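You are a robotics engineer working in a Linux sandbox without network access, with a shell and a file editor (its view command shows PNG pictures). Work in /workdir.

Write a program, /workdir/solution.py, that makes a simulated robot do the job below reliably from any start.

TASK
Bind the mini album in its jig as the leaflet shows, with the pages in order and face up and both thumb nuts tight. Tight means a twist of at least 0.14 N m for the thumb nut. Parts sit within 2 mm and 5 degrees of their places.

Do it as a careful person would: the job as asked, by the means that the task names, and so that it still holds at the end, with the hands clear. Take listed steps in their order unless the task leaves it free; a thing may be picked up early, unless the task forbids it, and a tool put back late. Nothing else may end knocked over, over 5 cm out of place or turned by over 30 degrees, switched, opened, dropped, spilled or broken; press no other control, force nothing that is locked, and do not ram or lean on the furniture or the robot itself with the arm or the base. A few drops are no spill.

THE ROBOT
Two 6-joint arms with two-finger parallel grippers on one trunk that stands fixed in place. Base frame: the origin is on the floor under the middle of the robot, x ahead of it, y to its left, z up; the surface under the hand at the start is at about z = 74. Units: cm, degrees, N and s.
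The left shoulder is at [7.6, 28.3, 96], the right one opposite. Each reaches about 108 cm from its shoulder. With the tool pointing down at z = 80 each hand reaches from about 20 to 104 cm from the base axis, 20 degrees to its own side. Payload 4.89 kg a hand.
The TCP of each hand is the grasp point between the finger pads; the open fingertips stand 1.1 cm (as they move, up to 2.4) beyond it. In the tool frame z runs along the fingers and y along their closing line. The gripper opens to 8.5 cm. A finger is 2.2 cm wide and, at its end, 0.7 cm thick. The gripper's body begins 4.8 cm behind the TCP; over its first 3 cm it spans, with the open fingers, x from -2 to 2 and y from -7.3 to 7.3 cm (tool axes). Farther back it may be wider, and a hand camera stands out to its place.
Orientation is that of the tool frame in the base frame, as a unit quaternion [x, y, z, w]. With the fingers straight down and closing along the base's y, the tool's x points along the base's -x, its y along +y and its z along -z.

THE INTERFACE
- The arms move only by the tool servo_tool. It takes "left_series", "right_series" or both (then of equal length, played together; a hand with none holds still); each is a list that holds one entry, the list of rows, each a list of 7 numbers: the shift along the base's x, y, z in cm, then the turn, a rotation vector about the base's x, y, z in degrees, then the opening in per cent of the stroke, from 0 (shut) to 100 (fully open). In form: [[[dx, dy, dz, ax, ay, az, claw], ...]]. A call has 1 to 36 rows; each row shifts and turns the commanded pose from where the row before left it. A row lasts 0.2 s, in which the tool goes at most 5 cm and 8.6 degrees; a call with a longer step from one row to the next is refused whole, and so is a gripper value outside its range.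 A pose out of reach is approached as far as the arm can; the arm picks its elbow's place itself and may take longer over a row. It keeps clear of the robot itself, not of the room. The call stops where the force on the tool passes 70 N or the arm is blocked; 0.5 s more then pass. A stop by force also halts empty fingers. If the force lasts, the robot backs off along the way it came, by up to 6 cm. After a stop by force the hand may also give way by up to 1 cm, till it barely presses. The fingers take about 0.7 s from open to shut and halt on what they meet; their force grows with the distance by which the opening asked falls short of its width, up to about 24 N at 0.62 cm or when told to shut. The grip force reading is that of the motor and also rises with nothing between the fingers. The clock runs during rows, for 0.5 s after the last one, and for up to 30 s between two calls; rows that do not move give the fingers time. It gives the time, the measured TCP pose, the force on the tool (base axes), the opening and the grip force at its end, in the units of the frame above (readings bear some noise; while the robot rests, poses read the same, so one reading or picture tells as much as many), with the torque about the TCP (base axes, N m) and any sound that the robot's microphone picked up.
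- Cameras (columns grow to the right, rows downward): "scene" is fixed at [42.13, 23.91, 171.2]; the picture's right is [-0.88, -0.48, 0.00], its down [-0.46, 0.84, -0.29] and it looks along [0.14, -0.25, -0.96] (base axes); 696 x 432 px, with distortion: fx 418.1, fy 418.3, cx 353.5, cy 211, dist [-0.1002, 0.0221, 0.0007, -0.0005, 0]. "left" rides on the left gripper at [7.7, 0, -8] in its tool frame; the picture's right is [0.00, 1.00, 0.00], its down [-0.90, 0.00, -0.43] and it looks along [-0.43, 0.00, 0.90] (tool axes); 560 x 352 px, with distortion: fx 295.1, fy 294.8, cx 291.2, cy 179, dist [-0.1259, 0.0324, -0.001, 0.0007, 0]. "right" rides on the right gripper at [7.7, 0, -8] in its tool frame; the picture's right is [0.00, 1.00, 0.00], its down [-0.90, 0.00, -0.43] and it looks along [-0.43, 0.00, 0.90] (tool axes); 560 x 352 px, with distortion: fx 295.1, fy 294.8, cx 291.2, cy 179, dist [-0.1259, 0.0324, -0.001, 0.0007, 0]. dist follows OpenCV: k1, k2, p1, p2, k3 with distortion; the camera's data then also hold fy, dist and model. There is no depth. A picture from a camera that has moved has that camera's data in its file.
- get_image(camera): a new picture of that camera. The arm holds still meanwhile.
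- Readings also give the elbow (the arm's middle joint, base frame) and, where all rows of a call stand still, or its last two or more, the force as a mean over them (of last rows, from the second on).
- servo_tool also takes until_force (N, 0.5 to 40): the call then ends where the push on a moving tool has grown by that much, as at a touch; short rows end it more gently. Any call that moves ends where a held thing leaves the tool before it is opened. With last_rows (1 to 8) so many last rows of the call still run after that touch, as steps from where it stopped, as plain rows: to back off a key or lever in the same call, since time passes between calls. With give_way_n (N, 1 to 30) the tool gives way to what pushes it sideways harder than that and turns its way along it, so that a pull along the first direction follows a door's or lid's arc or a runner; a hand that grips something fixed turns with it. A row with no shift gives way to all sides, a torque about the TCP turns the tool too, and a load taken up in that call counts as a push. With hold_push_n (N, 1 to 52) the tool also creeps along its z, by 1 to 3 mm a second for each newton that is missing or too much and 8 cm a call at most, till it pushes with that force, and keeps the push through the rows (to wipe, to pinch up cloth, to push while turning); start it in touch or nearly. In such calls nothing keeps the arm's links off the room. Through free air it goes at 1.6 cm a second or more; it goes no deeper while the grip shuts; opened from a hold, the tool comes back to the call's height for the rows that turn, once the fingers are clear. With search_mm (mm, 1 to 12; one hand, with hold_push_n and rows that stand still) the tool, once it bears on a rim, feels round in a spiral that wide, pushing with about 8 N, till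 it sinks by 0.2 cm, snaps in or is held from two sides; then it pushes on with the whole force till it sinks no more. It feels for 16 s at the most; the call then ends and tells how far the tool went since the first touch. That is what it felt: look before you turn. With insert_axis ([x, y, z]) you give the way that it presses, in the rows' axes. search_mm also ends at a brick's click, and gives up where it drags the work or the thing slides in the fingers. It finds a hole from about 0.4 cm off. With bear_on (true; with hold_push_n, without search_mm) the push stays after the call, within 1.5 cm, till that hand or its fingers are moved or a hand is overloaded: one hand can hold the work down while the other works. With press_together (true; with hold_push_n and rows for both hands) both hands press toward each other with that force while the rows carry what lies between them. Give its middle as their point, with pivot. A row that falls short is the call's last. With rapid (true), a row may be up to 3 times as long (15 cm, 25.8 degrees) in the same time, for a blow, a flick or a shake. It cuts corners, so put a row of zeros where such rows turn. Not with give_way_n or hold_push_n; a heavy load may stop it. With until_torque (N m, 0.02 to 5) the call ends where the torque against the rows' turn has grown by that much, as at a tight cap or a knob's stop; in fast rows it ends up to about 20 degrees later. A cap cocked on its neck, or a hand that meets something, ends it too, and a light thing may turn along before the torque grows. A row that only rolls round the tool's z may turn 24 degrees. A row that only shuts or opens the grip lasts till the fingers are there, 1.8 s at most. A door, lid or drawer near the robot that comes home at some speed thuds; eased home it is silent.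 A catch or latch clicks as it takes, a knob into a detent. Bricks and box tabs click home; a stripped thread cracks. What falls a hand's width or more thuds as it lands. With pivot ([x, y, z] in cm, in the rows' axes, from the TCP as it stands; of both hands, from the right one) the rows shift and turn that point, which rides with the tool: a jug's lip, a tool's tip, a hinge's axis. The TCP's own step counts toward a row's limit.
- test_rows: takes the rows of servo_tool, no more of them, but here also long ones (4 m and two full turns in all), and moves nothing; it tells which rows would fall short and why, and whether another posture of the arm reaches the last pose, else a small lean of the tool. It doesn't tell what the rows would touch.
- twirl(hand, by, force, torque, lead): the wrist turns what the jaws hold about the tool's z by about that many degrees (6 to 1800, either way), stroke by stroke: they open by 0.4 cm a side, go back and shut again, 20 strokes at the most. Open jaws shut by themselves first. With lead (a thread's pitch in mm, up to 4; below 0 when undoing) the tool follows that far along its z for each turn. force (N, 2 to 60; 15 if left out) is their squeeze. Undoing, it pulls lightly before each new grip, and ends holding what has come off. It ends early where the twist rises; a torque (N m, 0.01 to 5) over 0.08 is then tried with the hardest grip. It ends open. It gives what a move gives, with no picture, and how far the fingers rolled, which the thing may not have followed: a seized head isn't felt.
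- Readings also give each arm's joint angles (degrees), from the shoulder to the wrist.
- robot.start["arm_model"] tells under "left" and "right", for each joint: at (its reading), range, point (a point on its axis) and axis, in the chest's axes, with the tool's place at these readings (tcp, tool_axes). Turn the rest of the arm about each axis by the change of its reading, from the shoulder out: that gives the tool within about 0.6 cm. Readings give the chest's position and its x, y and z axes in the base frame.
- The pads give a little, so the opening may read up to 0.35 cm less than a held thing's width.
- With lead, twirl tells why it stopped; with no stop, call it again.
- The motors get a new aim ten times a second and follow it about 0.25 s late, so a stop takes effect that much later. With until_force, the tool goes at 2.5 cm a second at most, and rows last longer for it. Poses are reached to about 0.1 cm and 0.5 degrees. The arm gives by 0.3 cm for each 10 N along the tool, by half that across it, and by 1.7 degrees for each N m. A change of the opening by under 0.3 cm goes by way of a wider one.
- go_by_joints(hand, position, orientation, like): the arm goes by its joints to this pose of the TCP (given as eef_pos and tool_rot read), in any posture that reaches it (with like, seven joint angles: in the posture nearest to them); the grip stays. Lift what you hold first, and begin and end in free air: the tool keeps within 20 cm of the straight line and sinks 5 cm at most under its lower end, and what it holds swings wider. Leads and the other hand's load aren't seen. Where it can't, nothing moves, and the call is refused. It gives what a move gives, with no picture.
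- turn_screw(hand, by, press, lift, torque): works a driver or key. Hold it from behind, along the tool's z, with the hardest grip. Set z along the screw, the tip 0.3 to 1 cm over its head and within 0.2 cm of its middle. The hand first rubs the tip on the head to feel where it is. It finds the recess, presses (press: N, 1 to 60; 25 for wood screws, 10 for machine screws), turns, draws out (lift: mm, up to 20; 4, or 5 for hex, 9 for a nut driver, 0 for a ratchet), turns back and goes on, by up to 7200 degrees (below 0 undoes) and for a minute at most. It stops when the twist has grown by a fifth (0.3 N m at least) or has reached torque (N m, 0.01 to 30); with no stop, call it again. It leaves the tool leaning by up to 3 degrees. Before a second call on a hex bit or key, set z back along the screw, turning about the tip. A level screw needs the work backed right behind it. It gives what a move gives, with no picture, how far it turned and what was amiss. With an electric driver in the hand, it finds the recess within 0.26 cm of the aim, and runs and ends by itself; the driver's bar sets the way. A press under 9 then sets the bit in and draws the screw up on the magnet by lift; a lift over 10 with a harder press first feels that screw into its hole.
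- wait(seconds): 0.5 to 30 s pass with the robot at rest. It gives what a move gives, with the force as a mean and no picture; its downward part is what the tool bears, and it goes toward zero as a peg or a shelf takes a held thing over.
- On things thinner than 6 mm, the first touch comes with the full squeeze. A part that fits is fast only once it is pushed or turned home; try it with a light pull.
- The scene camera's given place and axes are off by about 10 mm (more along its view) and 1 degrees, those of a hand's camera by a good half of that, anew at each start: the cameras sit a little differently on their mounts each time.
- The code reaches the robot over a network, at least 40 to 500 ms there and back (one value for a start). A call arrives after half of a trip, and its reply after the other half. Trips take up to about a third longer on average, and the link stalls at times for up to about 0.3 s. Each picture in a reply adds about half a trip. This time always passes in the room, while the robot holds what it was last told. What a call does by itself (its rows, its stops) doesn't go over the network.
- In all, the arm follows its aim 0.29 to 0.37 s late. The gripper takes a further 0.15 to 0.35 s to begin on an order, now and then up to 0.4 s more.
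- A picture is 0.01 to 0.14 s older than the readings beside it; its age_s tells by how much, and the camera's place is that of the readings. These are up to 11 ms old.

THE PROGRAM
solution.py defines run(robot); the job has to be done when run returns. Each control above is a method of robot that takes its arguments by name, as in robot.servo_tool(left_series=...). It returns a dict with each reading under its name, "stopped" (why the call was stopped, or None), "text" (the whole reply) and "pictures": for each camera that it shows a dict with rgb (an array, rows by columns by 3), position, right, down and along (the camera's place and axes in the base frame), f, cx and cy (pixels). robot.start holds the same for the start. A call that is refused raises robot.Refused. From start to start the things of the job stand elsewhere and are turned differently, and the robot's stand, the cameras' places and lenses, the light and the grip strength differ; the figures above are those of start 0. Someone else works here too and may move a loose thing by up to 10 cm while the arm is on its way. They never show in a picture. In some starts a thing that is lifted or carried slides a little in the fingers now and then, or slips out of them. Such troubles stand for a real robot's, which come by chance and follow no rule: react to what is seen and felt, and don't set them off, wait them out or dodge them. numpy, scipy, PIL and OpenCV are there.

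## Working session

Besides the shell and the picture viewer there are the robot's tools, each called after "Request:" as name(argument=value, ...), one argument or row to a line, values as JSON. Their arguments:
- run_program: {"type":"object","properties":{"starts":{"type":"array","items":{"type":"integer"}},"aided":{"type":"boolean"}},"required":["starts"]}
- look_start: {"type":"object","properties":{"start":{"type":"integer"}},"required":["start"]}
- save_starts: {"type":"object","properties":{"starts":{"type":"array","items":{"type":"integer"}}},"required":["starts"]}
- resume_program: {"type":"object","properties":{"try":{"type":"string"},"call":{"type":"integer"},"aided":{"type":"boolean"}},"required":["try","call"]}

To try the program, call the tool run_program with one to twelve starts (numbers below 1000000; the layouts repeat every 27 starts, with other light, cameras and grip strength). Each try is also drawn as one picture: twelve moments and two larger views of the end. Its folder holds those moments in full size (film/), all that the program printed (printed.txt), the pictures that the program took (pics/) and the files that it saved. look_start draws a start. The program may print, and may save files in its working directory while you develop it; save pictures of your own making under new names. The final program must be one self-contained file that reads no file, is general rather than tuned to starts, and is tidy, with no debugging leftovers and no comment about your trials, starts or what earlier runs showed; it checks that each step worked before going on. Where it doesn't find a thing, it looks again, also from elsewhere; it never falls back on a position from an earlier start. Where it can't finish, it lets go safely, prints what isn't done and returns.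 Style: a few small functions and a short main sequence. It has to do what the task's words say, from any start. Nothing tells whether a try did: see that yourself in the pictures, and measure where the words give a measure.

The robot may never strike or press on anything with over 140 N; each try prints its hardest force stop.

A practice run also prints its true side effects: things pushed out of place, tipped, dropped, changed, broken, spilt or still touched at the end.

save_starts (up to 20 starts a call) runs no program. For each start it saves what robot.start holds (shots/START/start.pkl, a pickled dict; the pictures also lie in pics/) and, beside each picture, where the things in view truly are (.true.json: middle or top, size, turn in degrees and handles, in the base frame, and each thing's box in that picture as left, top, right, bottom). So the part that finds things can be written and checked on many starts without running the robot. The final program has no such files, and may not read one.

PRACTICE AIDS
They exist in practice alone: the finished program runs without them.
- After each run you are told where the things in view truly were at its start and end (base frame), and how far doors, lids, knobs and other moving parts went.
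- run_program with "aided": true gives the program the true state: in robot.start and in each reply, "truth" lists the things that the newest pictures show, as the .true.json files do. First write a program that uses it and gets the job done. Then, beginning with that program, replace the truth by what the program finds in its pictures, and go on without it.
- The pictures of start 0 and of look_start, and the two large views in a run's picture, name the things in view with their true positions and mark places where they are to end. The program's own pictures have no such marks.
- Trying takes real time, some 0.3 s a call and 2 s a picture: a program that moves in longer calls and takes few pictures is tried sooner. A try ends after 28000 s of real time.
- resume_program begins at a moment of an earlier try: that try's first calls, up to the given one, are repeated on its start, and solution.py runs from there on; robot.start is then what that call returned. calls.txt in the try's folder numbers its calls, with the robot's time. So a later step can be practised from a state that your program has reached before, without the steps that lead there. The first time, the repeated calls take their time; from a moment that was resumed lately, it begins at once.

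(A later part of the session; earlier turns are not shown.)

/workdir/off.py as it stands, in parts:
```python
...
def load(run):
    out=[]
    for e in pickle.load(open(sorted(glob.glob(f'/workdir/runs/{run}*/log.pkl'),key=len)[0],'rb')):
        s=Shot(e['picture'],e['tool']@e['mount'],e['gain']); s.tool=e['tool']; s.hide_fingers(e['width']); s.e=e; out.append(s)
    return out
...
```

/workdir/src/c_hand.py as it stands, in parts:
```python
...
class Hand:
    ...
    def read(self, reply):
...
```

```bash
cd /workdir && cat src/a_geom.py; cat full.py build.sh pm.py
```

```text
"""Binds the mini album: threads pages, spacers and cover on the posts, then tightens both thumb nuts.

Poses are 4x4 matrices in the base frame (cm). A flat part has its origin in the middle of its top
face, x along its length, y toward its holes and z up. A nut has its origin in the middle of its top.
"""
from dataclasses import dataclass
from itertools import product

import cv2
import numpy as np
from scipy.ndimage import gaussian_filter1d, map_coordinates
from scipy.optimize import least_squares, minimize
from scipy.spatial.transform import Rotation


@dataclass(frozen=True)
class Kind:
    """The shape and look of a part; `picture` is a patch of other colour (half length, from y, to y)."""
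    name: str
    colour: str
    length: float
    width: float
    thickness: float
    hole_y: float = 0.0
    picture: tuple = ()
    picture_height: float = 0.0
    ground: str = ""


PHOTO = (4.3, -2.15, 0.6)
BOARD = Kind("back board", "teal", 11.8, 5.8, 0.3, 1.9, ground="wood")
RED = Kind("red page", "red", 11.2, 5.2, 0.2, 1.85, PHOTO, 0.25)
YELLOW = Kind("yellow page", "yellow", 11.2, 5.2, 0.2, 1.85, PHOTO, 0.25)
BLUE = Kind("blue page", "blue", 11.2, 5.2, 0.2, 1.85, PHOTO, 0.25)
PINK = Kind("pink page", "pink", 11.2, 5.2, 0.2, 1.85)
COVER = Kind("cover", "teal", 11.8, 5.8, 0.3, 1.9, (2.5, -2.0, 0.0))
SPACER = Kind("spacer strip", "dark", 11.2, 1.5, 0.3)
EDGEWISE = Kind("spacer strip on its edge", "dark", 11.2, 0.6, 1.4)
NUT = Kind("thumb nut", "brass", 2.2, 2.2, 1.4)
LEAFLET_ORDER = (RED, SPACER, YELLOW, SPACER, BLUE, SPACER, PINK, COVER)

HOLE_X, HOLE_RADIUS = 3.8, 0.3
POST_HEIGHT = 2.9       # above the back board
TABLE_Z = 74.0
REST_HEIGHT = 1.2       # of the ribs and of the jig's plate, above the table
JIG_BOXES = (           # plate, corner blocks and posts in the back board's frame: |x| from, to, y from, to, top
    (0, 8.5, -5.0, 5.0, -0.3), (4.3, 6.7, 1.7, 3.7, 0.2), (4.3, 6.7, -3.7, -1.7, 0.2), (3.5, 4.1, 1.6, 2.2, POST_HEIGHT))


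# ---------------------------------------------------------------- geometry

def pose(position=(0, 0, 0), rotvec=(0, 0, 0)):
    out = np.eye(4)
    out[:3, :3] = Rotation.from_rotvec(rotvec, degrees=True).as_matrix()
    out[:3, 3] = position
    return out


def level(position, yaw):
    return pose(position, (0, 0, yaw))


def shifted(frame, shift):
    return pose(shift) @ frame


def raised(frame, height):
    return shifted(frame, (0, 0, height))


def turned(frame, rotvec, point):
    """The frame turned about a point; the rotation vector is in base axes."""
    return pose(point) @ pose(rotvec=rotvec) @ pose(-np.asarray(point)) @ frame


def apply(frame, points):
    return np.asarray(points, float) @ frame[:3, :3].T + frame[:3, 3]


def inverse(frame):
    return np.linalg.inv(frame)


def rotvec_of(frame):
    return Rotation.from_matrix(frame[:3, :3]).as_rotvec(degrees=True)


def heading(direction):
    return np.degrees(np.arctan2(direction[1], direction[0]))


def yaw_of(frame):
    return heading(frame[:2, 0])


def tilt_of(frame):
    return np.degrees(np.arccos(min(1.0, abs(frame[2, 2]))))


def apart(a, b):
    """The level distance between two poses."""
    return np.linalg.norm(a[:2, 3] - b[:2, 3])


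def holes(kind):
    return np.array([[-HOLE_X, kind.hole_y, 0], [HOLE_X, kind.hole_y, 0]])


FINGERS_DOWN = pose(rotvec=(0, 180, 0))
CAMERA_MOUNT = pose((7.7, 0, -8), (0, -25.5, 0)) @ pose(rotvec=(0, 0, 90))


def fingertip(opening):
    """How far the fingertips stand beyond the TCP; they swing forward as they shut."""
    return np.sqrt(6.06 ** 2 - (opening / 2 - 0.5) ** 2) - 3.66


def fingertips(tool, opening, play=0.0):
    """Points on the ends of both fingers, and on a margin round their outer sides."""
    return apply(tool, [(x, side * (opening / 2 + y), fingertip(opening)) for side in (-1, 1)
                        for x in np.linspace(-1.1 - play, 1.1 + play, 11) for y in np.linspace(0, 0.7 + play, 5)])


def lowest_fingertip(tool, opening):
    return fingertips(tool, opening)[:, 2].min()

def main(robot):
    if RESUME: go_on(restore(robot, *RESUME))
    else: real_run(robot)
#!/bin/bash
# usage: build.sh expfile [run call]
cd /workdir
if [ -n "$2" ]; then R="RESUME = ('$2', $3)"; else R="RESUME = None"; fi
(cat src/*.py dev.py; echo "$R"; cat $1) > solution.py
python3 -c "exec(open('solution.py').read())" && date
import sys,cv2,numpy as np,glob
# pm.py out run names... [crop x0,y0,x1,y1] 
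out,run=sys.argv[1:3]; names=[a for a in sys.argv[3:] if ',' not in a and not a.startswith('k')]; crop=[a for a in sys.argv[3:] if ',' in a]
k=float(([a[1:] for a in sys.argv[3:] if a.startswith('k')] or [1])[0])
ims=[]
for n in names:
    r=run
    if ':' in n: r,n=n.split(':')
    im=cv2.imread(glob.glob(f'/workdir/runs/{r}/pics/{int(n):03d}_*.png')[0])
    if crop: x0,y0,x1,y1=map(int,crop[0].split(',')); im=im[y0:y1,x0:x1]
    im=cv2.resize(im,None,fx=k,fy=k,interpolation=cv2.INTER_CUBIC); cv2.putText(im,n,(3,14),0,0.5,(0,255,255),1); ims.append(im)
c=max(1,1700//ims[0].shape[1])
while len(ims)%c: ims.append(ims[0]*0)
cv2.imwrite(f'/workdir/my/{out}.png',np.vstack([np.hstack(ims[i:i+c]) for i in range(0,len(ims),c)]))
```

```bash
cd /workdir && cat dev.py; ls runs/056_start67 | head -20; awk '/fasten 0/{f=1} f' runs/056_start67/notes.txt | cut -c1-200 | head -70
```

```text
# ---- development only
import pickle as _pk, time as _time, traceback as _tb
np.set_printoptions(precision=2, suppress=True, linewidth=200)
LOG = []; TRUTH = [None]
_look = Hand.look
def _look2(self):
    s = _look(self)
    import sys
    LOG.append(dict(who=sys._getframe(1).f_code.co_name, side=self.side, picture=s.picture, tool=s.tool, mount=self.mount, gain=self.gain, width=self.width, truth=TRUTH[0]))
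    return s
Hand.look = _look2
def P(f):
    return '[%.2f %.2f %.2f | %.1f t%.1f]' % (*f[:3, 3], yaw_of(f), tilt_of(f))
def V(f):
    return '%s %s' % (f[:3, 3], rotvec_of(f))
NOTES = []
def say(*w): NOTES.append(' '.join(map(str, w)))
def state(tag, h):
    say(tag, h.tool[:3, 3], 'F', h.force, 'w', h.width, (h.stopped or '')[:90])
def save():
    _pk.dump(LOG, open('log.pkl', 'wb')); open('notes.txt', 'w').write('\n'.join(NOTES) + '\n')
def note(*w):
    say(*w)

    if LOG: LOG[-1].setdefault('notes', []).append(' '.join(map(str, w)))

CALLS = [0]
SNAPS = {}
class Counted:
    def __init__(self, robot): self._r = robot; self.start = robot.start; self.Refused = robot.Refused
    def __getattr__(self, name):
        f = getattr(self._r, name)
        def call(**kw):
            CALLS[0] += 1
            r = f(**kw); TRUTH[0] = r.get('truth') or TRUTH[0]
            return r
        return call
def mark(bench, label):
    for o in bench.overviews: o.masks = {}
    ix = {h: i for i, h in enumerate(bench.hands)}
    d = dict(hands=[{k: v for k, v in vars(h).items() if k != 'robot'} for h in bench.hands],
             board={ix[h]: b for h, b in bench.board.items()}, busy=ix.get(bench.busy),
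             stack=[k.name for k in bench.stack], seen={k.name: list(v) for k, v in bench.seen.items()},
             rest={k: v for k, v in vars(bench).items() if k not in ('robot', 'hands', 'board', 'busy', 'stack', 'seen', 'overviews')},
             over=[(o.picture, o.tool, o.camera, o.gain, o.hidden) for o in bench.overviews])
    SNAPS[CALLS[0]] = _pk.dumps(d)
    say('MARK', CALLS[0], label)
def restore(robot, run, call):
    d = _pk.loads(_pk.load(open(f'/workdir/runs/{run}/snaps.pkl', 'rb'))[call])
    CALLS[0] = call
    kinds = {k.name: k for k in (*LEAFLET_ORDER, NUT, BOARD)}
    bench = Bench.__new__(Bench); bench.robot = robot; bench.hands = []
    for v in d['hands']:
        h = Hand.__new__(Hand); vars(h).update(v); h.robot = robot; bench.hands.append(h)
    bench.board = {bench.hands[i]: b for i, b in d['board'].items()}
    bench.busy = None if d['busy'] is None else bench.hands[d['busy']]
    bench.stack = [kinds[n] for n in d['stack']]; bench.seen = {kinds[n]: v for n, v in d['seen'].items()}
    vars(bench).update(d['rest']); bench.overviews = []
    for pic, tool, cam, gain, hid in d['over']:
        o = Shot(pic, cam, gain); o.tool = tool; o.hidden = hid; bench.overviews.append(o)
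    return bench
real_run = run
def _marked(f, label):
    def g(bench, *a):
        mark(bench, '%s %s t=%.0f cpu=%.0f' % (label, getattr(a[0], 'name', a[0]), max(h.reply.get('t', 0) for h in bench.hands), _time.process_time()))
        return f(bench, *a)
    return g
add_to_stack, fasten = _marked(add_to_stack, 'add'), _marked(fasten, 'fasten')
def go_on(bench):
    for kind in LEAFLET_ORDER[len(bench.stack):]: add_to_stack(bench, kind)
    hands = [fasten(bench, post) for post in (0, 1)[len(bench.nuts_on):]]
    clear_away(bench)
def run(robot):
    try: main(Counted(robot))
    except Exception: print(_tb.format_exc())
    finally:
        save(); _pk.dump(SNAPS, open('snaps.pkl', 'wb'))
calls.txt
film
film.png
log.pkl
notes.txt
pics
printed.txt
snaps.pkl
solution.py
MARK 216 fasten 0 t=422 cpu=18
look thumb nut [90.87 6.11 75.24 | -0.0 t0.0] 0.96 0.96
hole 0.01
above [-0.03 -0.02 -0.02] [90.67  6.16 79.56] F [-0.2 -0.2  0.2] w 3.5 
grip [90.79  5.99 76.97] F [0.11 0.02 0.08] w 2.22 
laid [86.    6.17 76.95] F [ 0.  -0.2 -0.3] w 2.22 stopped in row 6 (left hand): the force on the tool changed by as much as was asked; the c
look thumb nut [86.11 6.08 75.09 | -0.0 t0.0] 0.96 0.95
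hole 0.01
above [-0.09 -0.    0.03] [86.02  6.08 79.59] F [-0.4 -0.4  1.1] w 3.5 
grip [86.12  6.11 76.75] F [-0.11 -0.03  0.23] w 2.16 
carried [78.02  1.72 82.38] F [-0.5 -0.9  0.3] w 2.16 
touch 0.21 [77.95  1.71 81.37] F [-1.1 -1.1  0.4] w 2.16 stopped in row 3 (left hand): the force on the tool changed by as much as was asked; the c
touch 0.05 [78.15  1.85 81.21] F [-1.  -1.4 -1.7] w 2.16 stopped in row 4 (left hand): the force on the tool changed by as much as was asked; the c
touch 0.20 [77.82  1.84 81.36] F [-0.3 -0.2 -1. ] w 2.16 stopped in row 4 (left hand): the force on the tool changed by as much as was asked; the c
touch 0.38 [77.94  1.93 81.54] F [ 0.1  0.6 -0.1] w 2.16 stopped in row 3 (left hand): the force on the tool changed by as much as was asked; the c
touch 0.41 [77.93  1.65 81.57] F [ 0.4  4.3 -0.3] w 2.16 stopped in row 3 (left hand): the force on the tool changed by as much as was asked; the c
touch 0.38 [78.4   1.79 81.54] F [-0.1  0.4  1.6] w 2.16 stopped in row 3 (left hand): the force on the tool changed by as much as was asked; the c
touch 0.35 [77.53  1.88 81.51] F [ 0.4 -0.3 -0.2] w 2.16 stopped in row 3 (left hand): the force on the tool changed by as much as was asked; the c
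touch 0.16 [78.24  1.73 81.32] F [ 0.1 -1.  -1.7] w 2.16 stopped in row 4 (left hand): the force on the tool changed by as much as was asked; the c
sunk -0.12 [78.3   1.75 81.04] F [0.  0.5 1.2] w 2.16 
album [0.24 0.15 0.4 ] [-0.68 -2.34  2.24]
x nudge [76.24 -8.88 78.82] F [ 0.6 -0.6 -0.9] w 0.0 stopped in row 19 (left hand): the force on the tool changed by as much as was asked; the 
album [-0.12  0.19  0.35] [-0.   -2.63  1.42]
x nudge [75.97 -8.89 78.69] F [ 0.4 -0.5  0.3] w 0.01 stopped in row 20 (left hand): the force on the tool changed by as much as was asked; the 
album [-0.12  0.17  0.37] [-0.14 -2.47  1.28]
x nudge [75.96 -8.88 78.64] F [ 0.3 -0.3  0.3] w 0.0 stopped in row 20 (left hand): the force on the tool changed by as much as was asked; the 
album [-0.14  0.17  0.36] [-0.17 -2.57  1.05]
x nudge [76.13 -8.84 78.56] F [-1.  -1.   0.4] w 0.0 stopped in row 18 (left hand): the force on the tool changed by as much as was asked; the 
```

```bash
cd /workdir && awk '/fasten 0/{f=1} f' runs/056_start71/notes.txt | grep -v stroke | cut -c1-200 | head -100
```

```text
MARK 240 fasten 0 t=448 cpu=23
look thumb nut [90.10 0.98 75.34 | -0.0 t0.0] 0.88 0.97
hole 0.005
above [ 0.05  0.03 -0.09] [89.74  1.21 79.51] F [ 0.   0.4 -0.4] w 3.56 
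grip [90.17  1.14 76.74] F [-0.01 -0.14  0.12] w 2.19 
laid [85.88  4.09 76.75] F [ 0.  -0.3  0.4] w 2.19 stopped in row 6 (left hand): the force on the tool changed by as much as was asked; the c
look thumb nut [85.93 4.08 75.21 | -0.0 t0.0] 0.92 0.99
hole 0.005
above [0.1  0.1  0.05] [86.03  4.18 79.61] F [-0.1  0.6 -1.2] w 3.52 
grip [85.9   4.16 76.66] F [ 0.17 -0.21  0.07] w 2.16 
carried [78.09  1.94 82.17] F [ 0.6  0.7 -0.1] w 2.16 
touch -0.22 [77.91  1.8  80.94] F [ 0.4  0.7 -1.1] w 2.16 stopped in row 6 (left hand): the force on the tool changed by as much as was asked; the c
touch -0.04 [78.07  1.77 81.12] F [-0.3  0.3  0.6] w 2.16 stopped in row 5 (left hand): the force on the tool changed by as much as was asked; the c
touch -0.11 [77.87  1.78 81.05] F [ 2.4  0.1 -1.1] w 2.16 stopped in row 5 (left hand): the force on the tool changed by as much as was asked; the c
touch -0.01 [78.    1.84 81.15] F [0.5 1.  0.1] w 2.16 stopped in row 5 (left hand): the force on the tool changed by as much as was asked; the c
touch -0.02 [77.95  1.72 81.14] F [0.8 0.2 0. ] w 2.16 stopped in row 4 (left hand): the force on the tool changed by as much as was asked; the c
touch -0.01 [78.45  1.74 81.15] F [ 0.8 -0.5  0.2] w 2.16 stopped in row 4 (left hand): the force on the tool changed by as much as was asked; the c
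touch -0.42 [77.6   1.78 80.74] F [0.5 0.4 0.5] w 2.16 stopped in row 6 (left hand): the force on the tool changed by as much as was asked; the c
sunk -0.55 [77.56  1.75 80.61] F [0.6 1.4 2.7] w 2.21 
album [ 0.07 -0.48  0.33] [-6.21 -0.79  2.68]
x nudge [72.41 -2.02 78.69] F [-1.7  0.6  1. ] w 0.0 stopped in row 22 (left hand): the force on the tool changed by as much as was asked; the 
album [ 0.02  0.09 -0.01] [-0.17  0.08 -0.23]
nut [0.02 0.01 0.4 ] [-0.  0. -0.] 0.92 [0.98] [0.87 1.   0.77]
twist -12 0.12 1 g 40.7 [77.96  1.76 80.2 ] F [ 3.1 -0.3  0.4] w 2.18 
twist -24 -0.10 0 g 40.7 [78.    1.78 80.17] F [0.  0.4 0.3] w 2.18 stopped in row 4 (left hand): the torque grew by the amount asked; the commanded pose is n
album [ 0.06  0.06 -0.  ] [-0.39 -0.24  0.4 ]
nut [ 0.   -0.03 -0.07] [ 0. -0.  0.] 0.96 [1.] [1.   0.76 0.57]
MARK 350 fasten 1 t=660 cpu=24
look thumb nut [58.02 -20.06 75.27 | -0.0 t0.0] 0.92 0.9
hole 0.021
above [ 0.11  0.01 -0.13] [ 58.13 -20.05  79.37] F [-0.3  0.2 -0.6] w 3.56 
grip [ 58.11 -20.01  76.49] F [ 0.2  -0.05 -0.08] w 2.14 
carried [78.   -5.74 82.3 ] F [-0.2  0.1 -0.3] w 2.14 
touch -0.22 [78.12 -5.79 80.88] F [-1.8 -0.2  0.4] w 2.14 stopped in row 4 (right hand): the force on the tool changed by as much as was asked; the 
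touch -0.14 [78.38 -5.79 80.96] F [ 0.5 -0.8  0.2] w 2.14 stopped in row 5 (right hand): the force on the tool changed by as much as was asked; the 
touch -0.13 [77.87 -5.81 80.97] F [-0.3 -0.4 -1.6] w 2.14 stopped in row 5 (right hand): the force on the tool changed by as much as was asked; the 
touch 0.25 [78.07 -5.74 81.35] F [-0.2  0.1 -2.3] w 2.14 stopped in row 3 (right hand): the force on the tool changed by as much as was asked; the 
touch 0.36 [78.14 -5.94 81.46] F [ 0.3  0.2 -1. ] w 2.14 stopped in row 3 (right hand): the force on the tool changed by as much as was asked; the 
touch 0.36 [78.5  -5.78 81.46] F [-0.3  0.1 -1.8] w 2.14 stopped in row 2 (right hand): the force on the tool changed by as much as was asked; the 
touch 0.27 [77.77 -5.78 81.37] F [-0.5  0.  -1.4] w 2.14 stopped in row 3 (right hand): the force on the tool changed by as much as was asked; the 
touch 0.17 [78.07 -5.79 81.27] F [-0.4 -0.1 -1.7] w 2.14 stopped in row 4 (right hand): the force on the tool changed by as much as was asked; the 
sunk 0.08 [78.01 -5.67 81.18] F [-0.2  0.4 -0.3] w 2.14 
album [-0.08  0.2   0.13] [-1.17  2.9   0.97]
nut [-0.09  0.03  0.77] [-0.  0. -0.] 0.5 [0.95] [0.74 0.88 0.89]
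twist -12 0.05 1 g 40.8 [78.06 -5.73 80.3 ] F [ 1.  -0.7 -0.1] w 2.17 
twist -24 0.03 1 g 41.1 [78.12 -5.71 80.3 ] F [ 1.2 -1.2  2.4] w 2.17 
twist -36 0.03 1 g 40.3 [78.12 -5.75 80.34] F [0.8 0.3 1.7] w 2.17 
twist -48 0.05 1 g 40.9 [78.16 -5.68 80.31] F [-0.7 -2.2  3.3] w 2.17 
twist -60 0.04 1 g 40.9 [78.15 -5.73 80.36] F [ 0.4 -1.2  2.9] w 2.17 
twist -72 0.02 1 g 40.6 [78.17 -5.76 80.33] F [1.7 0.  2.4] w 2.17 
twist -84 -0.04 1 g 40.8 [78.08 -5.77 80.36] F [1.4 1.3 2.5] w 2.17 
twist -96 0.04 1 g 41.4 [78.09 -5.76 80.37] F [ 0.8 -0.8  5. ] w 2.17 
twist -108 0.06 1 g 40.3 [78.08 -5.74 80.39] F [0.7 0.4 2.8] w 2.17 
twist -120 0.00 1 g 41.0 [78.11 -5.75 80.38] F [-2.  -0.8  4.2] w 2.17 
album [-0.11  0.14  0.2 ] [ 6.25 -1.14 -3.13]
nut [0.09 0.02 0.75] [-0. -0.  0.] 0.62 [0.95] [0.7  0.83 0.93]
twist -12 -0.05 1 g 40.8 [78.   -5.82 80.28] F [0.7 0.7 1.9] w 2.13 
twist -24 0.05 1 g 40.8 [78.08 -5.88 80.27] F [ 0.9 -0.2 -0.8] w 2.13 
twist -36 0.05 1 g 40.4 [78.18 -5.86 80.31] F [1.  0.4 1.8] w 2.13 
twist -48 0.04 1 g 40.6 [78.13 -5.86 80.3 ] F [ 0.2 -0.7  1.8] w 2.13 
twist -60 0.08 1 g 40.8 [78.08 -5.87 80.38] F [0.6 0.2 2.6] w 2.13 
twist -72 0.08 1 g 40.9 [78.05 -5.82 80.47] F [-0.2 -1.1  3.4] w 2.13 
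twist -84 0.01 1 g 41.2 [78.09 -5.78 80.45] F [0.3 2.4 2.7] w 2.13 
twist -96 0.04 1 g 40.6 [78.06 -5.76 80.5 ] F [1.2 0.9 2.9] w 2.13 
twist -108 0.00 1 g 41.3 [78.06 -5.73 80.48] F [1.2 3.4 3.7] w 2.13 
twist -120 0.02 1 g 40.6 [78.11 -5.71 80.42] F [1.4 4.3 4.6] w 2.13 
album [-0.12  0.25  0.23] [ 5.3   0.56 -3.5 ]
x nudge [79.67 -2.12 78.58] F [0.2 0.7 0.7] w 0.01 stopped in row 21 (right hand): the force on the tool changed by as much as was asked; the
album [-0.09 -0.52  0.27] [-7.1   1.2  -4.78]
x nudge [71.71 -2.02 78.46] F [ 0.3 -0.4  0.7] w 0.02 stopped in row 11 (right hand): the force on the tool changed by as much as was asked; the
album [-0.08 -0.06  0.32] [-5.98  0.7  -3.86]
x nudge [72.   -2.12 78.48] F [-0.3 -0.2  0.6] w 0.0 stopped in row 18 (right hand): the force on the tool changed by as much as was asked; the
album [-0.03  0.06  0.31] [-5.89  0.34 -2.39]
x nudge [72.39 -1.86 78.69] F [-0.4 -0.6 -0.4] w 0.0 stopped in row 21 (right hand): the force on the tool changed by as much as was asked; the
```

```bash
cd /workdir && ls runs/056_start67/pics | tail -12 | tr '\n' ' '; echo; ls runs/056_start71/pics | tail -18 | tr '\n' ' '; python3 pm.py a 056_start67 351 358 365 371 k1.5
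```

```text
273_left.json 273_left.png 275_left.json 275_left.png 351_left.json 351_left.png 358_left.json 358_left.png 365_left.json 365_left.png 371_left.json 371_left.png 
431_right.json 431_right.png 433_right.json 433_right.png 435_right.json 435_right.png 499_right.json 499_right.png 525_right.json 525_right.png 548_right.json 548_right.png 554_right.json 554_right.png 560_right.json 560_right.png 567_right.json 567_right.png 
```

View /workdir/my/a.png

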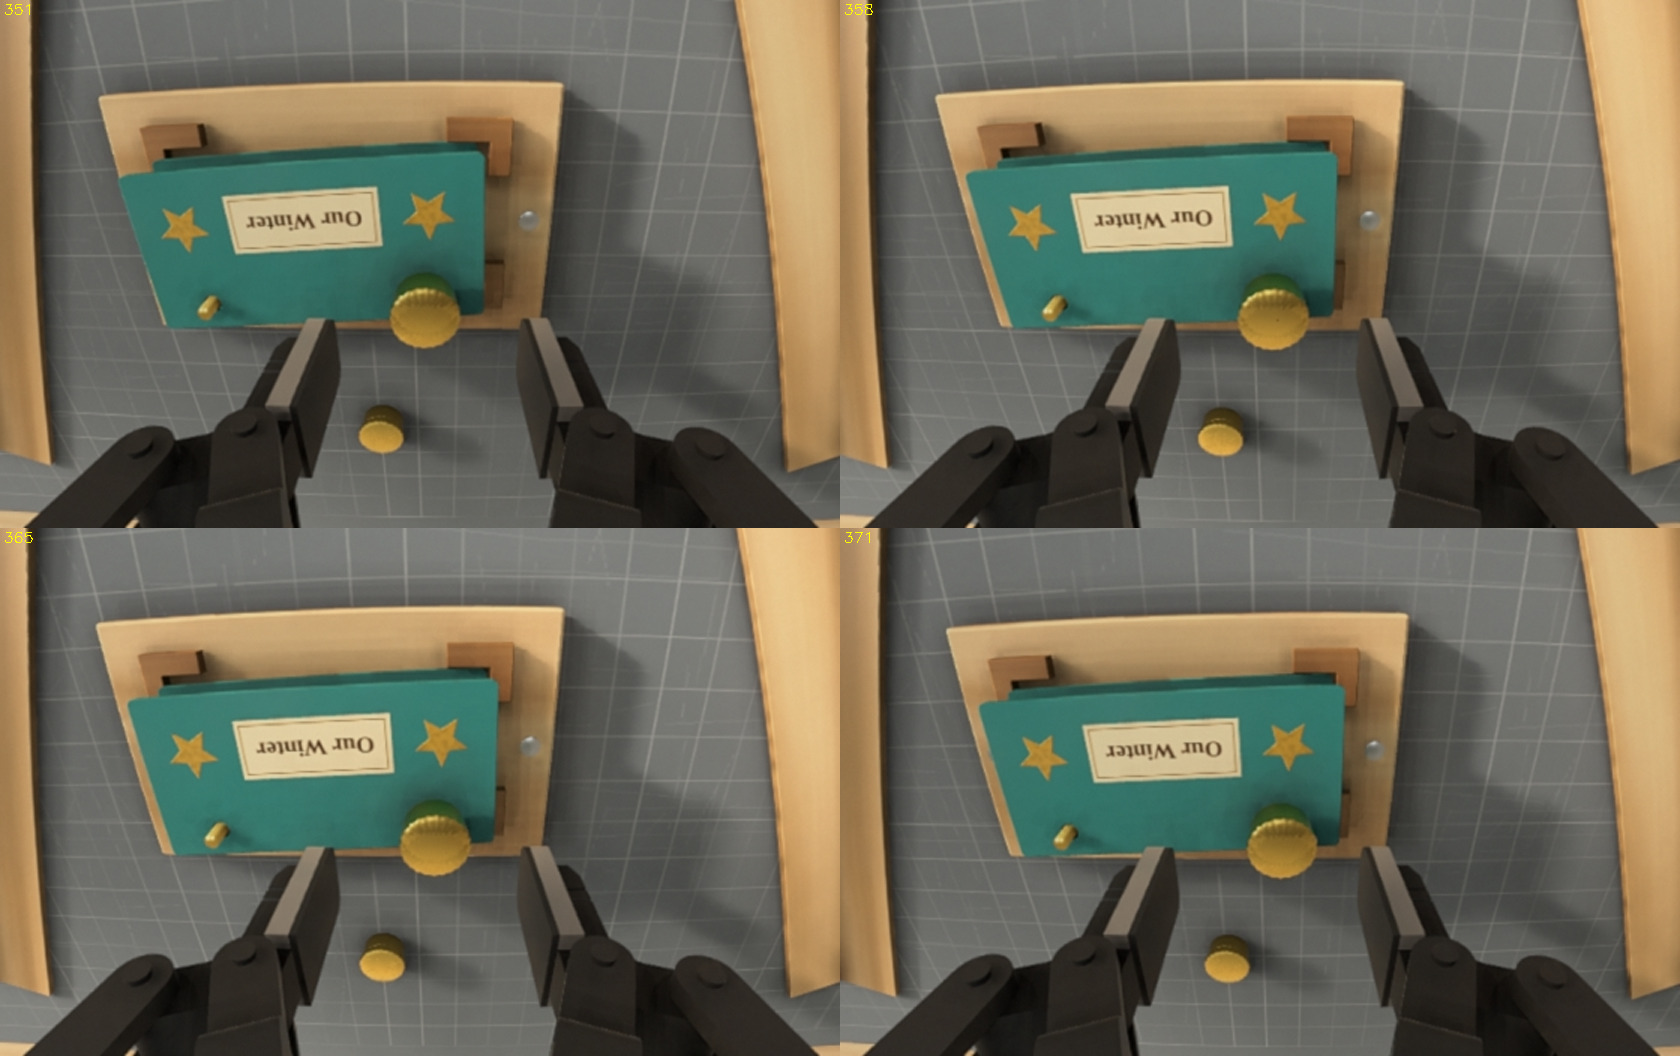

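```bash
cd /workdir && cat > t18.py <<'E'
import glob,re,sys
for d in sorted(glob.glob('/workdir/runs/05[06]_*')):
    try: L=open(d+'/notes.txt').read().split('\n')
    except: continue
    on=False; out=[]
    for l in L:
        if 'fasten' in l and 'MARK' in l: on=True; out.append('\n   ')
        if not on: continue
        if l.startswith('look thumb'): out.append('z'+l.split()[5])
        if l.startswith('grip'):
            v=re.findall(r'-?\d+\.\d*',l); out.append('g%s w%s'%(v[2],v[6] if len(v)>6 else v[-1]))
        if l.startswith('touch '): out.append('T'+l.split()[1])
        if l.startswith('sunk'): out.append('S'+l.split()[1])
        if l.startswith('nut ['): out.append('gap'+re.findall(r'-?\d+\.\d*',l)[2])
        if l.startswith('x nudge'): out.append('NUDGE')
        if l.startswith('laid'): out.append('laid')
    print(d[-11:],' '.join(out))
E
python3 t18.py; grep -B12 "fasten 0" runs/056_start67/notes.txt | cut -c1-160
```

```text
050_start52 
    z75.30 g76.74 w2.15 T-0.26 S-0.50 gap0.42 gap-0.06 
    z75.33 g76.77 w2.18 T-0.41 S-0.46 gap0.31 gap-0.02
050_start53 
    z75.38 g76.68 w2.15 T-0.42 S-0.46 gap0.38 gap-0.1 
    z75.34 g76.65 w2.16 T-0.30 S-0.56 gap0.37 gap-0.06
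050_start54 
    z75.19 g76.75 w2.2 T-0.06 T-0.39 S-0.42 gap0.48 gap-0.04 
    z75.38 g76.81 w2.14 T-0.45 S-0.48 gap0.44 gap-0.1
050_start55 
    z75.29 g76.85 w2.21 laid z75.37 g76.78 w2.19 T-0.39 S-0.43 gap0.53 gap-0.06 
    z75.40 g76.7 w2.15 T-0.47 S-0.51 gap0.38 gap-0.05
050_start56 
    z75.16 g76.77 w2.15 T-0.43 S-0.44 gap0.4 gap-0.06 
    z75.40 g76.78 w2.2 T-0.45 S-0.51 gap0.39 gap-0.02
050_start57 
    z75.35 g76.72 w2.17 T-0.52 S-0.55 gap0.44 gap0.02 
    z75.30 g76.87 w2.2 T-0.31 S-0.35 gap0.48 gap-0.03
050_start58 
    z75.22 g76.75 w2.15 T-0.44 S-0.49 gap0.47 gap-0.1 
    z75.26 g76.85 w2.17 T-0.37 S-0.40 gap0.32 gap-0.01
050_start59 
    z75.36 g76.9 w2.17 laid z75.34 g76.88 w2.19 T-0.39 S-0.39 gap0.46 gap0.05 
    z75.37 g76.79 w2.14 gap0. z75.32 g76.9 w2.22 T-0.31 S-0.36 gap0.34 gap-0.06
050_start60 
    z75.25 g76.98 w2.18 laid z75.33 g76.84 w2.18 T-0.31 S-0.41 gap0.37 gap-0.07 
    z75.28 g76.69 w2.14 T-0.45 S-0.49 gap0.43 gap-0.09
050_start61 
    z75.30 g76.65 w2.14 T-0.57 S-0.62 gap0.38 gap0.01 
    z75.31 g77.01 w2.23 laid z75.38 g76.76 w2.15 T-0.14 T-0.06 T-0.07 T-0.05 T-0.07 T-0.06 T-0.07 T-0.45 S-0.48 gap0.36 gap-0.04
050_start62 
    z75.36 g76.98 w2.14 T0.13 T0.15 T-0.21 T0.29 T0.23 T0.26 T0.29 T0.31 S0.16 NUDGE gap0.31 gap-0.03 
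    z75.28 g76.83 w2.18 T-0.36 S-0.39 gap0.36 gap-0.11
050_start72 
    z75.32 g76.82 w2.17 laid z75.44 g76.83 w2.19 T-0.31 S-0.40 gap0.41 gap-0.09 
    z75.26 g76.74 w2.14 gap0. z75.36 g76.89 w2.11 laid z75.91 g77.01 w2.15 laid z75.35 g76.59 w2.17 T-0.62 S-0.65 gap0.38 gap-0.05
056_start63 
    z75.30 g76.82 w2.15 T-0.35 S-0.38 gap0.38 gap-0.05 
    z75.45 g76.7 w2.17 T-0.45 S-0.46 gap0.35 gap-0.02
056_start64 
    z75.23 g76.74 w2.14 laid z75.13 g76.74 w2.15 T-0.01 T-0.42 S-0.42 gap0.45 gap-0.01 
    z75.13 g76.8 w2.21 T-0.33 S-0.36 gap0.37 gap-0.06
056_start65 
    z75.22 g76.89 w2.17 laid z75.15 g76.74 w2.16 T-0.05 T-0.44 S-0.46 gap0.48 gap-0.03 
    z75.30 g76.75 w2.19 T-0.45 S-0.48 gap0.42 gap-0.04
056_start66 
    z75.29 g76.8 w2.13 T-0.33 S-0.37 gap0.41 gap-0.04 
    z75.24 g76.57 w2.17 T-0.61 S-0.48 gap0.36 gap-0.02
056_start67 
    z75.24 g76.97 w2.22 laid z75.09 g76.75 w2.16 T0.21 T0.05 T0.20 T0.38 T0.41 T0.38 T0.35 T0.16 S-0.12 NUDGE NUDGE NUDGE NUDGE
056_start68 
    z75.48 g76.99 w2.21 laid z75.35 g76.79 w2.18 T-0.42 S-0.46 gap0.45 gap-0. 
    z75.39 g76.94 w2.22 T0.17 T0.15 T0.16 T0.15 T-0.00 T0.15 T0.15 T-0.04 S-0.27 gap0.45 gap-0.05
056_start69 
    z75.35 g76.82 w2.17 T-0.38 S-0.42 gap0.36 gap-0.04 
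    z75.25 g76.8 w2.16 T-0.34 S-0.37 gap0.31 gap-0.08
056_start70 
    z75.25 g76.71 w2.15 laid z75.30 g76.76 w2.18 T-0.38 S-0.46 gap0.47 gap-0.05 
    z75.26 g76.76 w2.15 T-0.36 S-0.41 gap0.42 gap-0.06
056_start71 
    z75.34 g76.74 w2.19 laid z75.21 g76.66 w2.16 T-0.22 T-0.04 T-0.11 T-0.01 T-0.02 T-0.01 T-0.42 S-0.55 NUDGE gap0.4 gap-0.07 
    z75.27 g76.49 w2.14 T-0.22 T-0.14 T-0.13 T0.25 T0.36 T0.36 T0.27 T0.17 S0.08 gap0.77 gap0.75 NUDGE NUDGE NUDGE NUDGE
056_start73 
    z75.35 g76.82 w2.21 T-0.32 S-0.35 gap0.39 gap-0.01 
    z75.30 g76.76 w2.14 T-0.42 S-0.45 gap0.4 gap-0.03
056_start74 
    z75.40 g76.86 w2.18 T0.01 T-0.01 T0.07 T0.05 T0.05 T0.07 T0.08 T0.07 S-0.02 gap0.49 gap0.01 
    z75.35 g76.76 w2.18 T-0.42 S-0.32 gap0.42 gap-0.01
056_start75 
    z75.23 g76.69 w2.16 T-0.12 T-0.13 T-0.09 T-0.46 S-0.35 gap0.39 gap-0.04 
    z75.35 g76.73 w2.19 laid z75.32 g76.79 w2.16 T-0.39 S-0.41 gap0.42 gap-0.14
look cover [74.48 -21.98 75.52 | -111.5 t0.0] 0.95 0.91
lean 0.0 0.0 0 0.7
above [0.01 0.01 0.04] [ 74.49 -21.97  78.47] F [-0.3  0.4 -0.8] w 7.06 
grip [ 74.46 -21.99  76.74] F [-0.21  0.    0.2 ] w 5.8 
carried [75.89 -2.04 81.34] F [ 0.  -1.6  0.4] w 5.8 
held [ 0.09 -0.05  0.03] [-0.21  0.43  0.08] 0.96 [0.08 0.04 1.19] 5.8
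gap 0.1 0.6 11.6
work_down 0.13 [76.16 -1.91 78.94] F [0.2 0.  0.7] w 5.8 stopped in row 6 (right hand): the force on the tool changed by as much as was asked; the 
x bed [76.17 -1.92 78.94] F [0.1 0.1 1.2] w 5.8 stopped in row 3 (right hand): the force on the tool changed by as much as was asked; the 
x bedded [76.2  -2.07 78.82] F [-3.3 -0.1 -0.5] w 5.8 
scan 0.1 0.85
x fine cover [0.04 0.11] 0.94
MARK 216 fasten 0 t=422 cpu=18
```

```bash
cd /workdir && python3 -c "
import json,glob
f=sorted(glob.glob('shots/13/**/*scene*.true.json',recursive=True)); print(f)
d=json.load(open(f[0])); print(json.dumps(d)[:2500])
"; sed -n 1,400p src/b_vision.py | grep -n "^def \|^class \|    def "
```

```text
['shots/13/pics/000_scene.true.json']
{"time_s": 0.0, "things": [{"name": "album page", "centre": [66.1, -18.7, 75.4], "size": [11.2, 5.2, 0.5], "yaw": -112.0, "tilt": 0, "foot_top_z": [75.2, 75.7], "box": [410, 207, 461, 240]}, {"name": "spacer strip", "centre": [88.0, 28.2, 75.3], "size": [11.2, 1.5, 0.2], "yaw": -66.0, "tilt": 0, "foot_top_z": [75.2, 75.4], "box": [212, 145, 254, 171]}, {"name": "album page", "centre": [81.3, 25.2, 75.4], "size": [11.2, 5.2, 0.5], "yaw": -66.0, "tilt": 0, "foot_top_z": [75.2, 75.7], "box": [222, 163, 272, 203]}, {"name": "spacer strip", "centre": [82.3, -25.1, 75.3], "size": [11.2, 1.5, 0.2], "yaw": -112.0, "tilt": 0, "foot_top_z": [75.2, 75.4], "box": [428, 148, 474, 165]}, {"name": "album page", "centre": [65.9, 18.5, 75.4], "size": [11.2, 5.2, 0.5], "yaw": -66.0, "tilt": 0, "foot_top_z": [75.2, 75.7], "box": [253, 222, 305, 264]}, {"name": "spacer strip", "centre": [87.3, -27.1, 75.3], "size": [11.2, 1.5, 0.2], "yaw": -112.0, "tilt": 0, "foot_top_z": [75.2, 75.4], "box": [433, 129, 478, 146]}, {"name": "album page", "centre": [73.6, 21.9,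 75.3], "size": [11.2, 5.2, 0.2], "yaw": -66.0, "tilt": 0, "foot_top_z": [75.2, 75.4], "box": [238, 191, 289, 233]}, {"name": "album cover", "centre": [74.4, -22.0, 75.3], "size": [11.8, 5.8, 0.3], "yaw": -112.0, "tilt": 0, "foot_top_z": [75.2, 75.5], "box": [417, 171, 469, 206]}, {"name": "thumb nut", "centre": [87.7, -0.8, 74.7], "size": [2.2, 2.2, 1.4], "yaw": -33.0, "tilt": 0, "foot_top_z": [74.0, 75.4], "box": [346, 143, 355, 152]}, {"name": "thumb nut", "centre": [90.9, 6.2, 74.7], "size": [2.2, 2.2, 1.4], "yaw": 141.0, "tilt": 0, "foot_top_z": [74.0, 75.4], "box": [317, 133, 326, 143]}, {"name": "ribbed rest", "centre": [76.3, 23.0, 74.6], "size": [12.4, 30.0, 1.2], "yaw": -66.0, "tilt": 0, "foot_top_z": [74.0, 75.2], "box": [208, 140, 311, 270]}, {"name": "ribbed rest", "centre": [76.3, -22.7, 74.6], "size": [12.4, 30.0, 1.2], "yaw": -112.0, "tilt": 0, "foot_top_z": [74.0, 75.2], "box": [406, 121, 481, 248]}, {"name": "album back board", "centre": [76.1, -2.0, 76.8], "size": [11.8, 5.8, 3.2], "yaw": -90.0, "tilt": 0, "foot_top_z": [75.2, 78.4], "box": [336, 177, 387, 205]}]}
12:class Shot:
15:    def __init__(self, picture, camera=None, gain=1.0):
24:    def given_pose(picture):
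28:    def balance(self, gain):
34:    def balance_on_mat(self, centre, reach):
44:    def hide_fingers(self, opening):
54:    def project(self, points, camera=None):
64:    def sample(self, image, pixels):
67:    def colours(self, pixels):
70:    def sees(self, pixels):
73:    def plan(self, frame, reach, cell, image):
80:    def mask(self, colour):
98:def pattern(kind, x, y):
121:def match(shot, kind, frame, reach, turns=None, least=0.25):
153:def fitness(shot, kind, parts):
164:def search(score, part, slack, seed=0):
177:def holes_first(shot, kind, part):
179:    def brightness(frame):
186:def outline(kind):
206:def likeness(shot, kind, part, colours):
219:def visible_outline(shot, kind, part, widest_wall):
238:def find_edges(shot, kind, part, reach):
258:def edge_errors(shot, part, edges, camera=None):
263:def refine(shot, kind, part, slack, reaches=(14, 8, 4, 2.5)):
271:        def errors(trial):
281:def measure(shot, kind, part, slack):
291:def dark_and_light(shots, middles, margin=0.0):
307:def fallen_spacer(shots, guess):
309:    def score(middles):
326:def triangulate(shots, points):
333:def other_end(face):
337:def silhouette_fit(shots, nut):
349:def lying_nut(shots, middle):
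351:    def end(x):
361:def closed_end(shot, face):
372:def steadied_tools(shots):
382:def calibrate(shots, board):
389:    def unpack(x):
392:    def errors(x):
```

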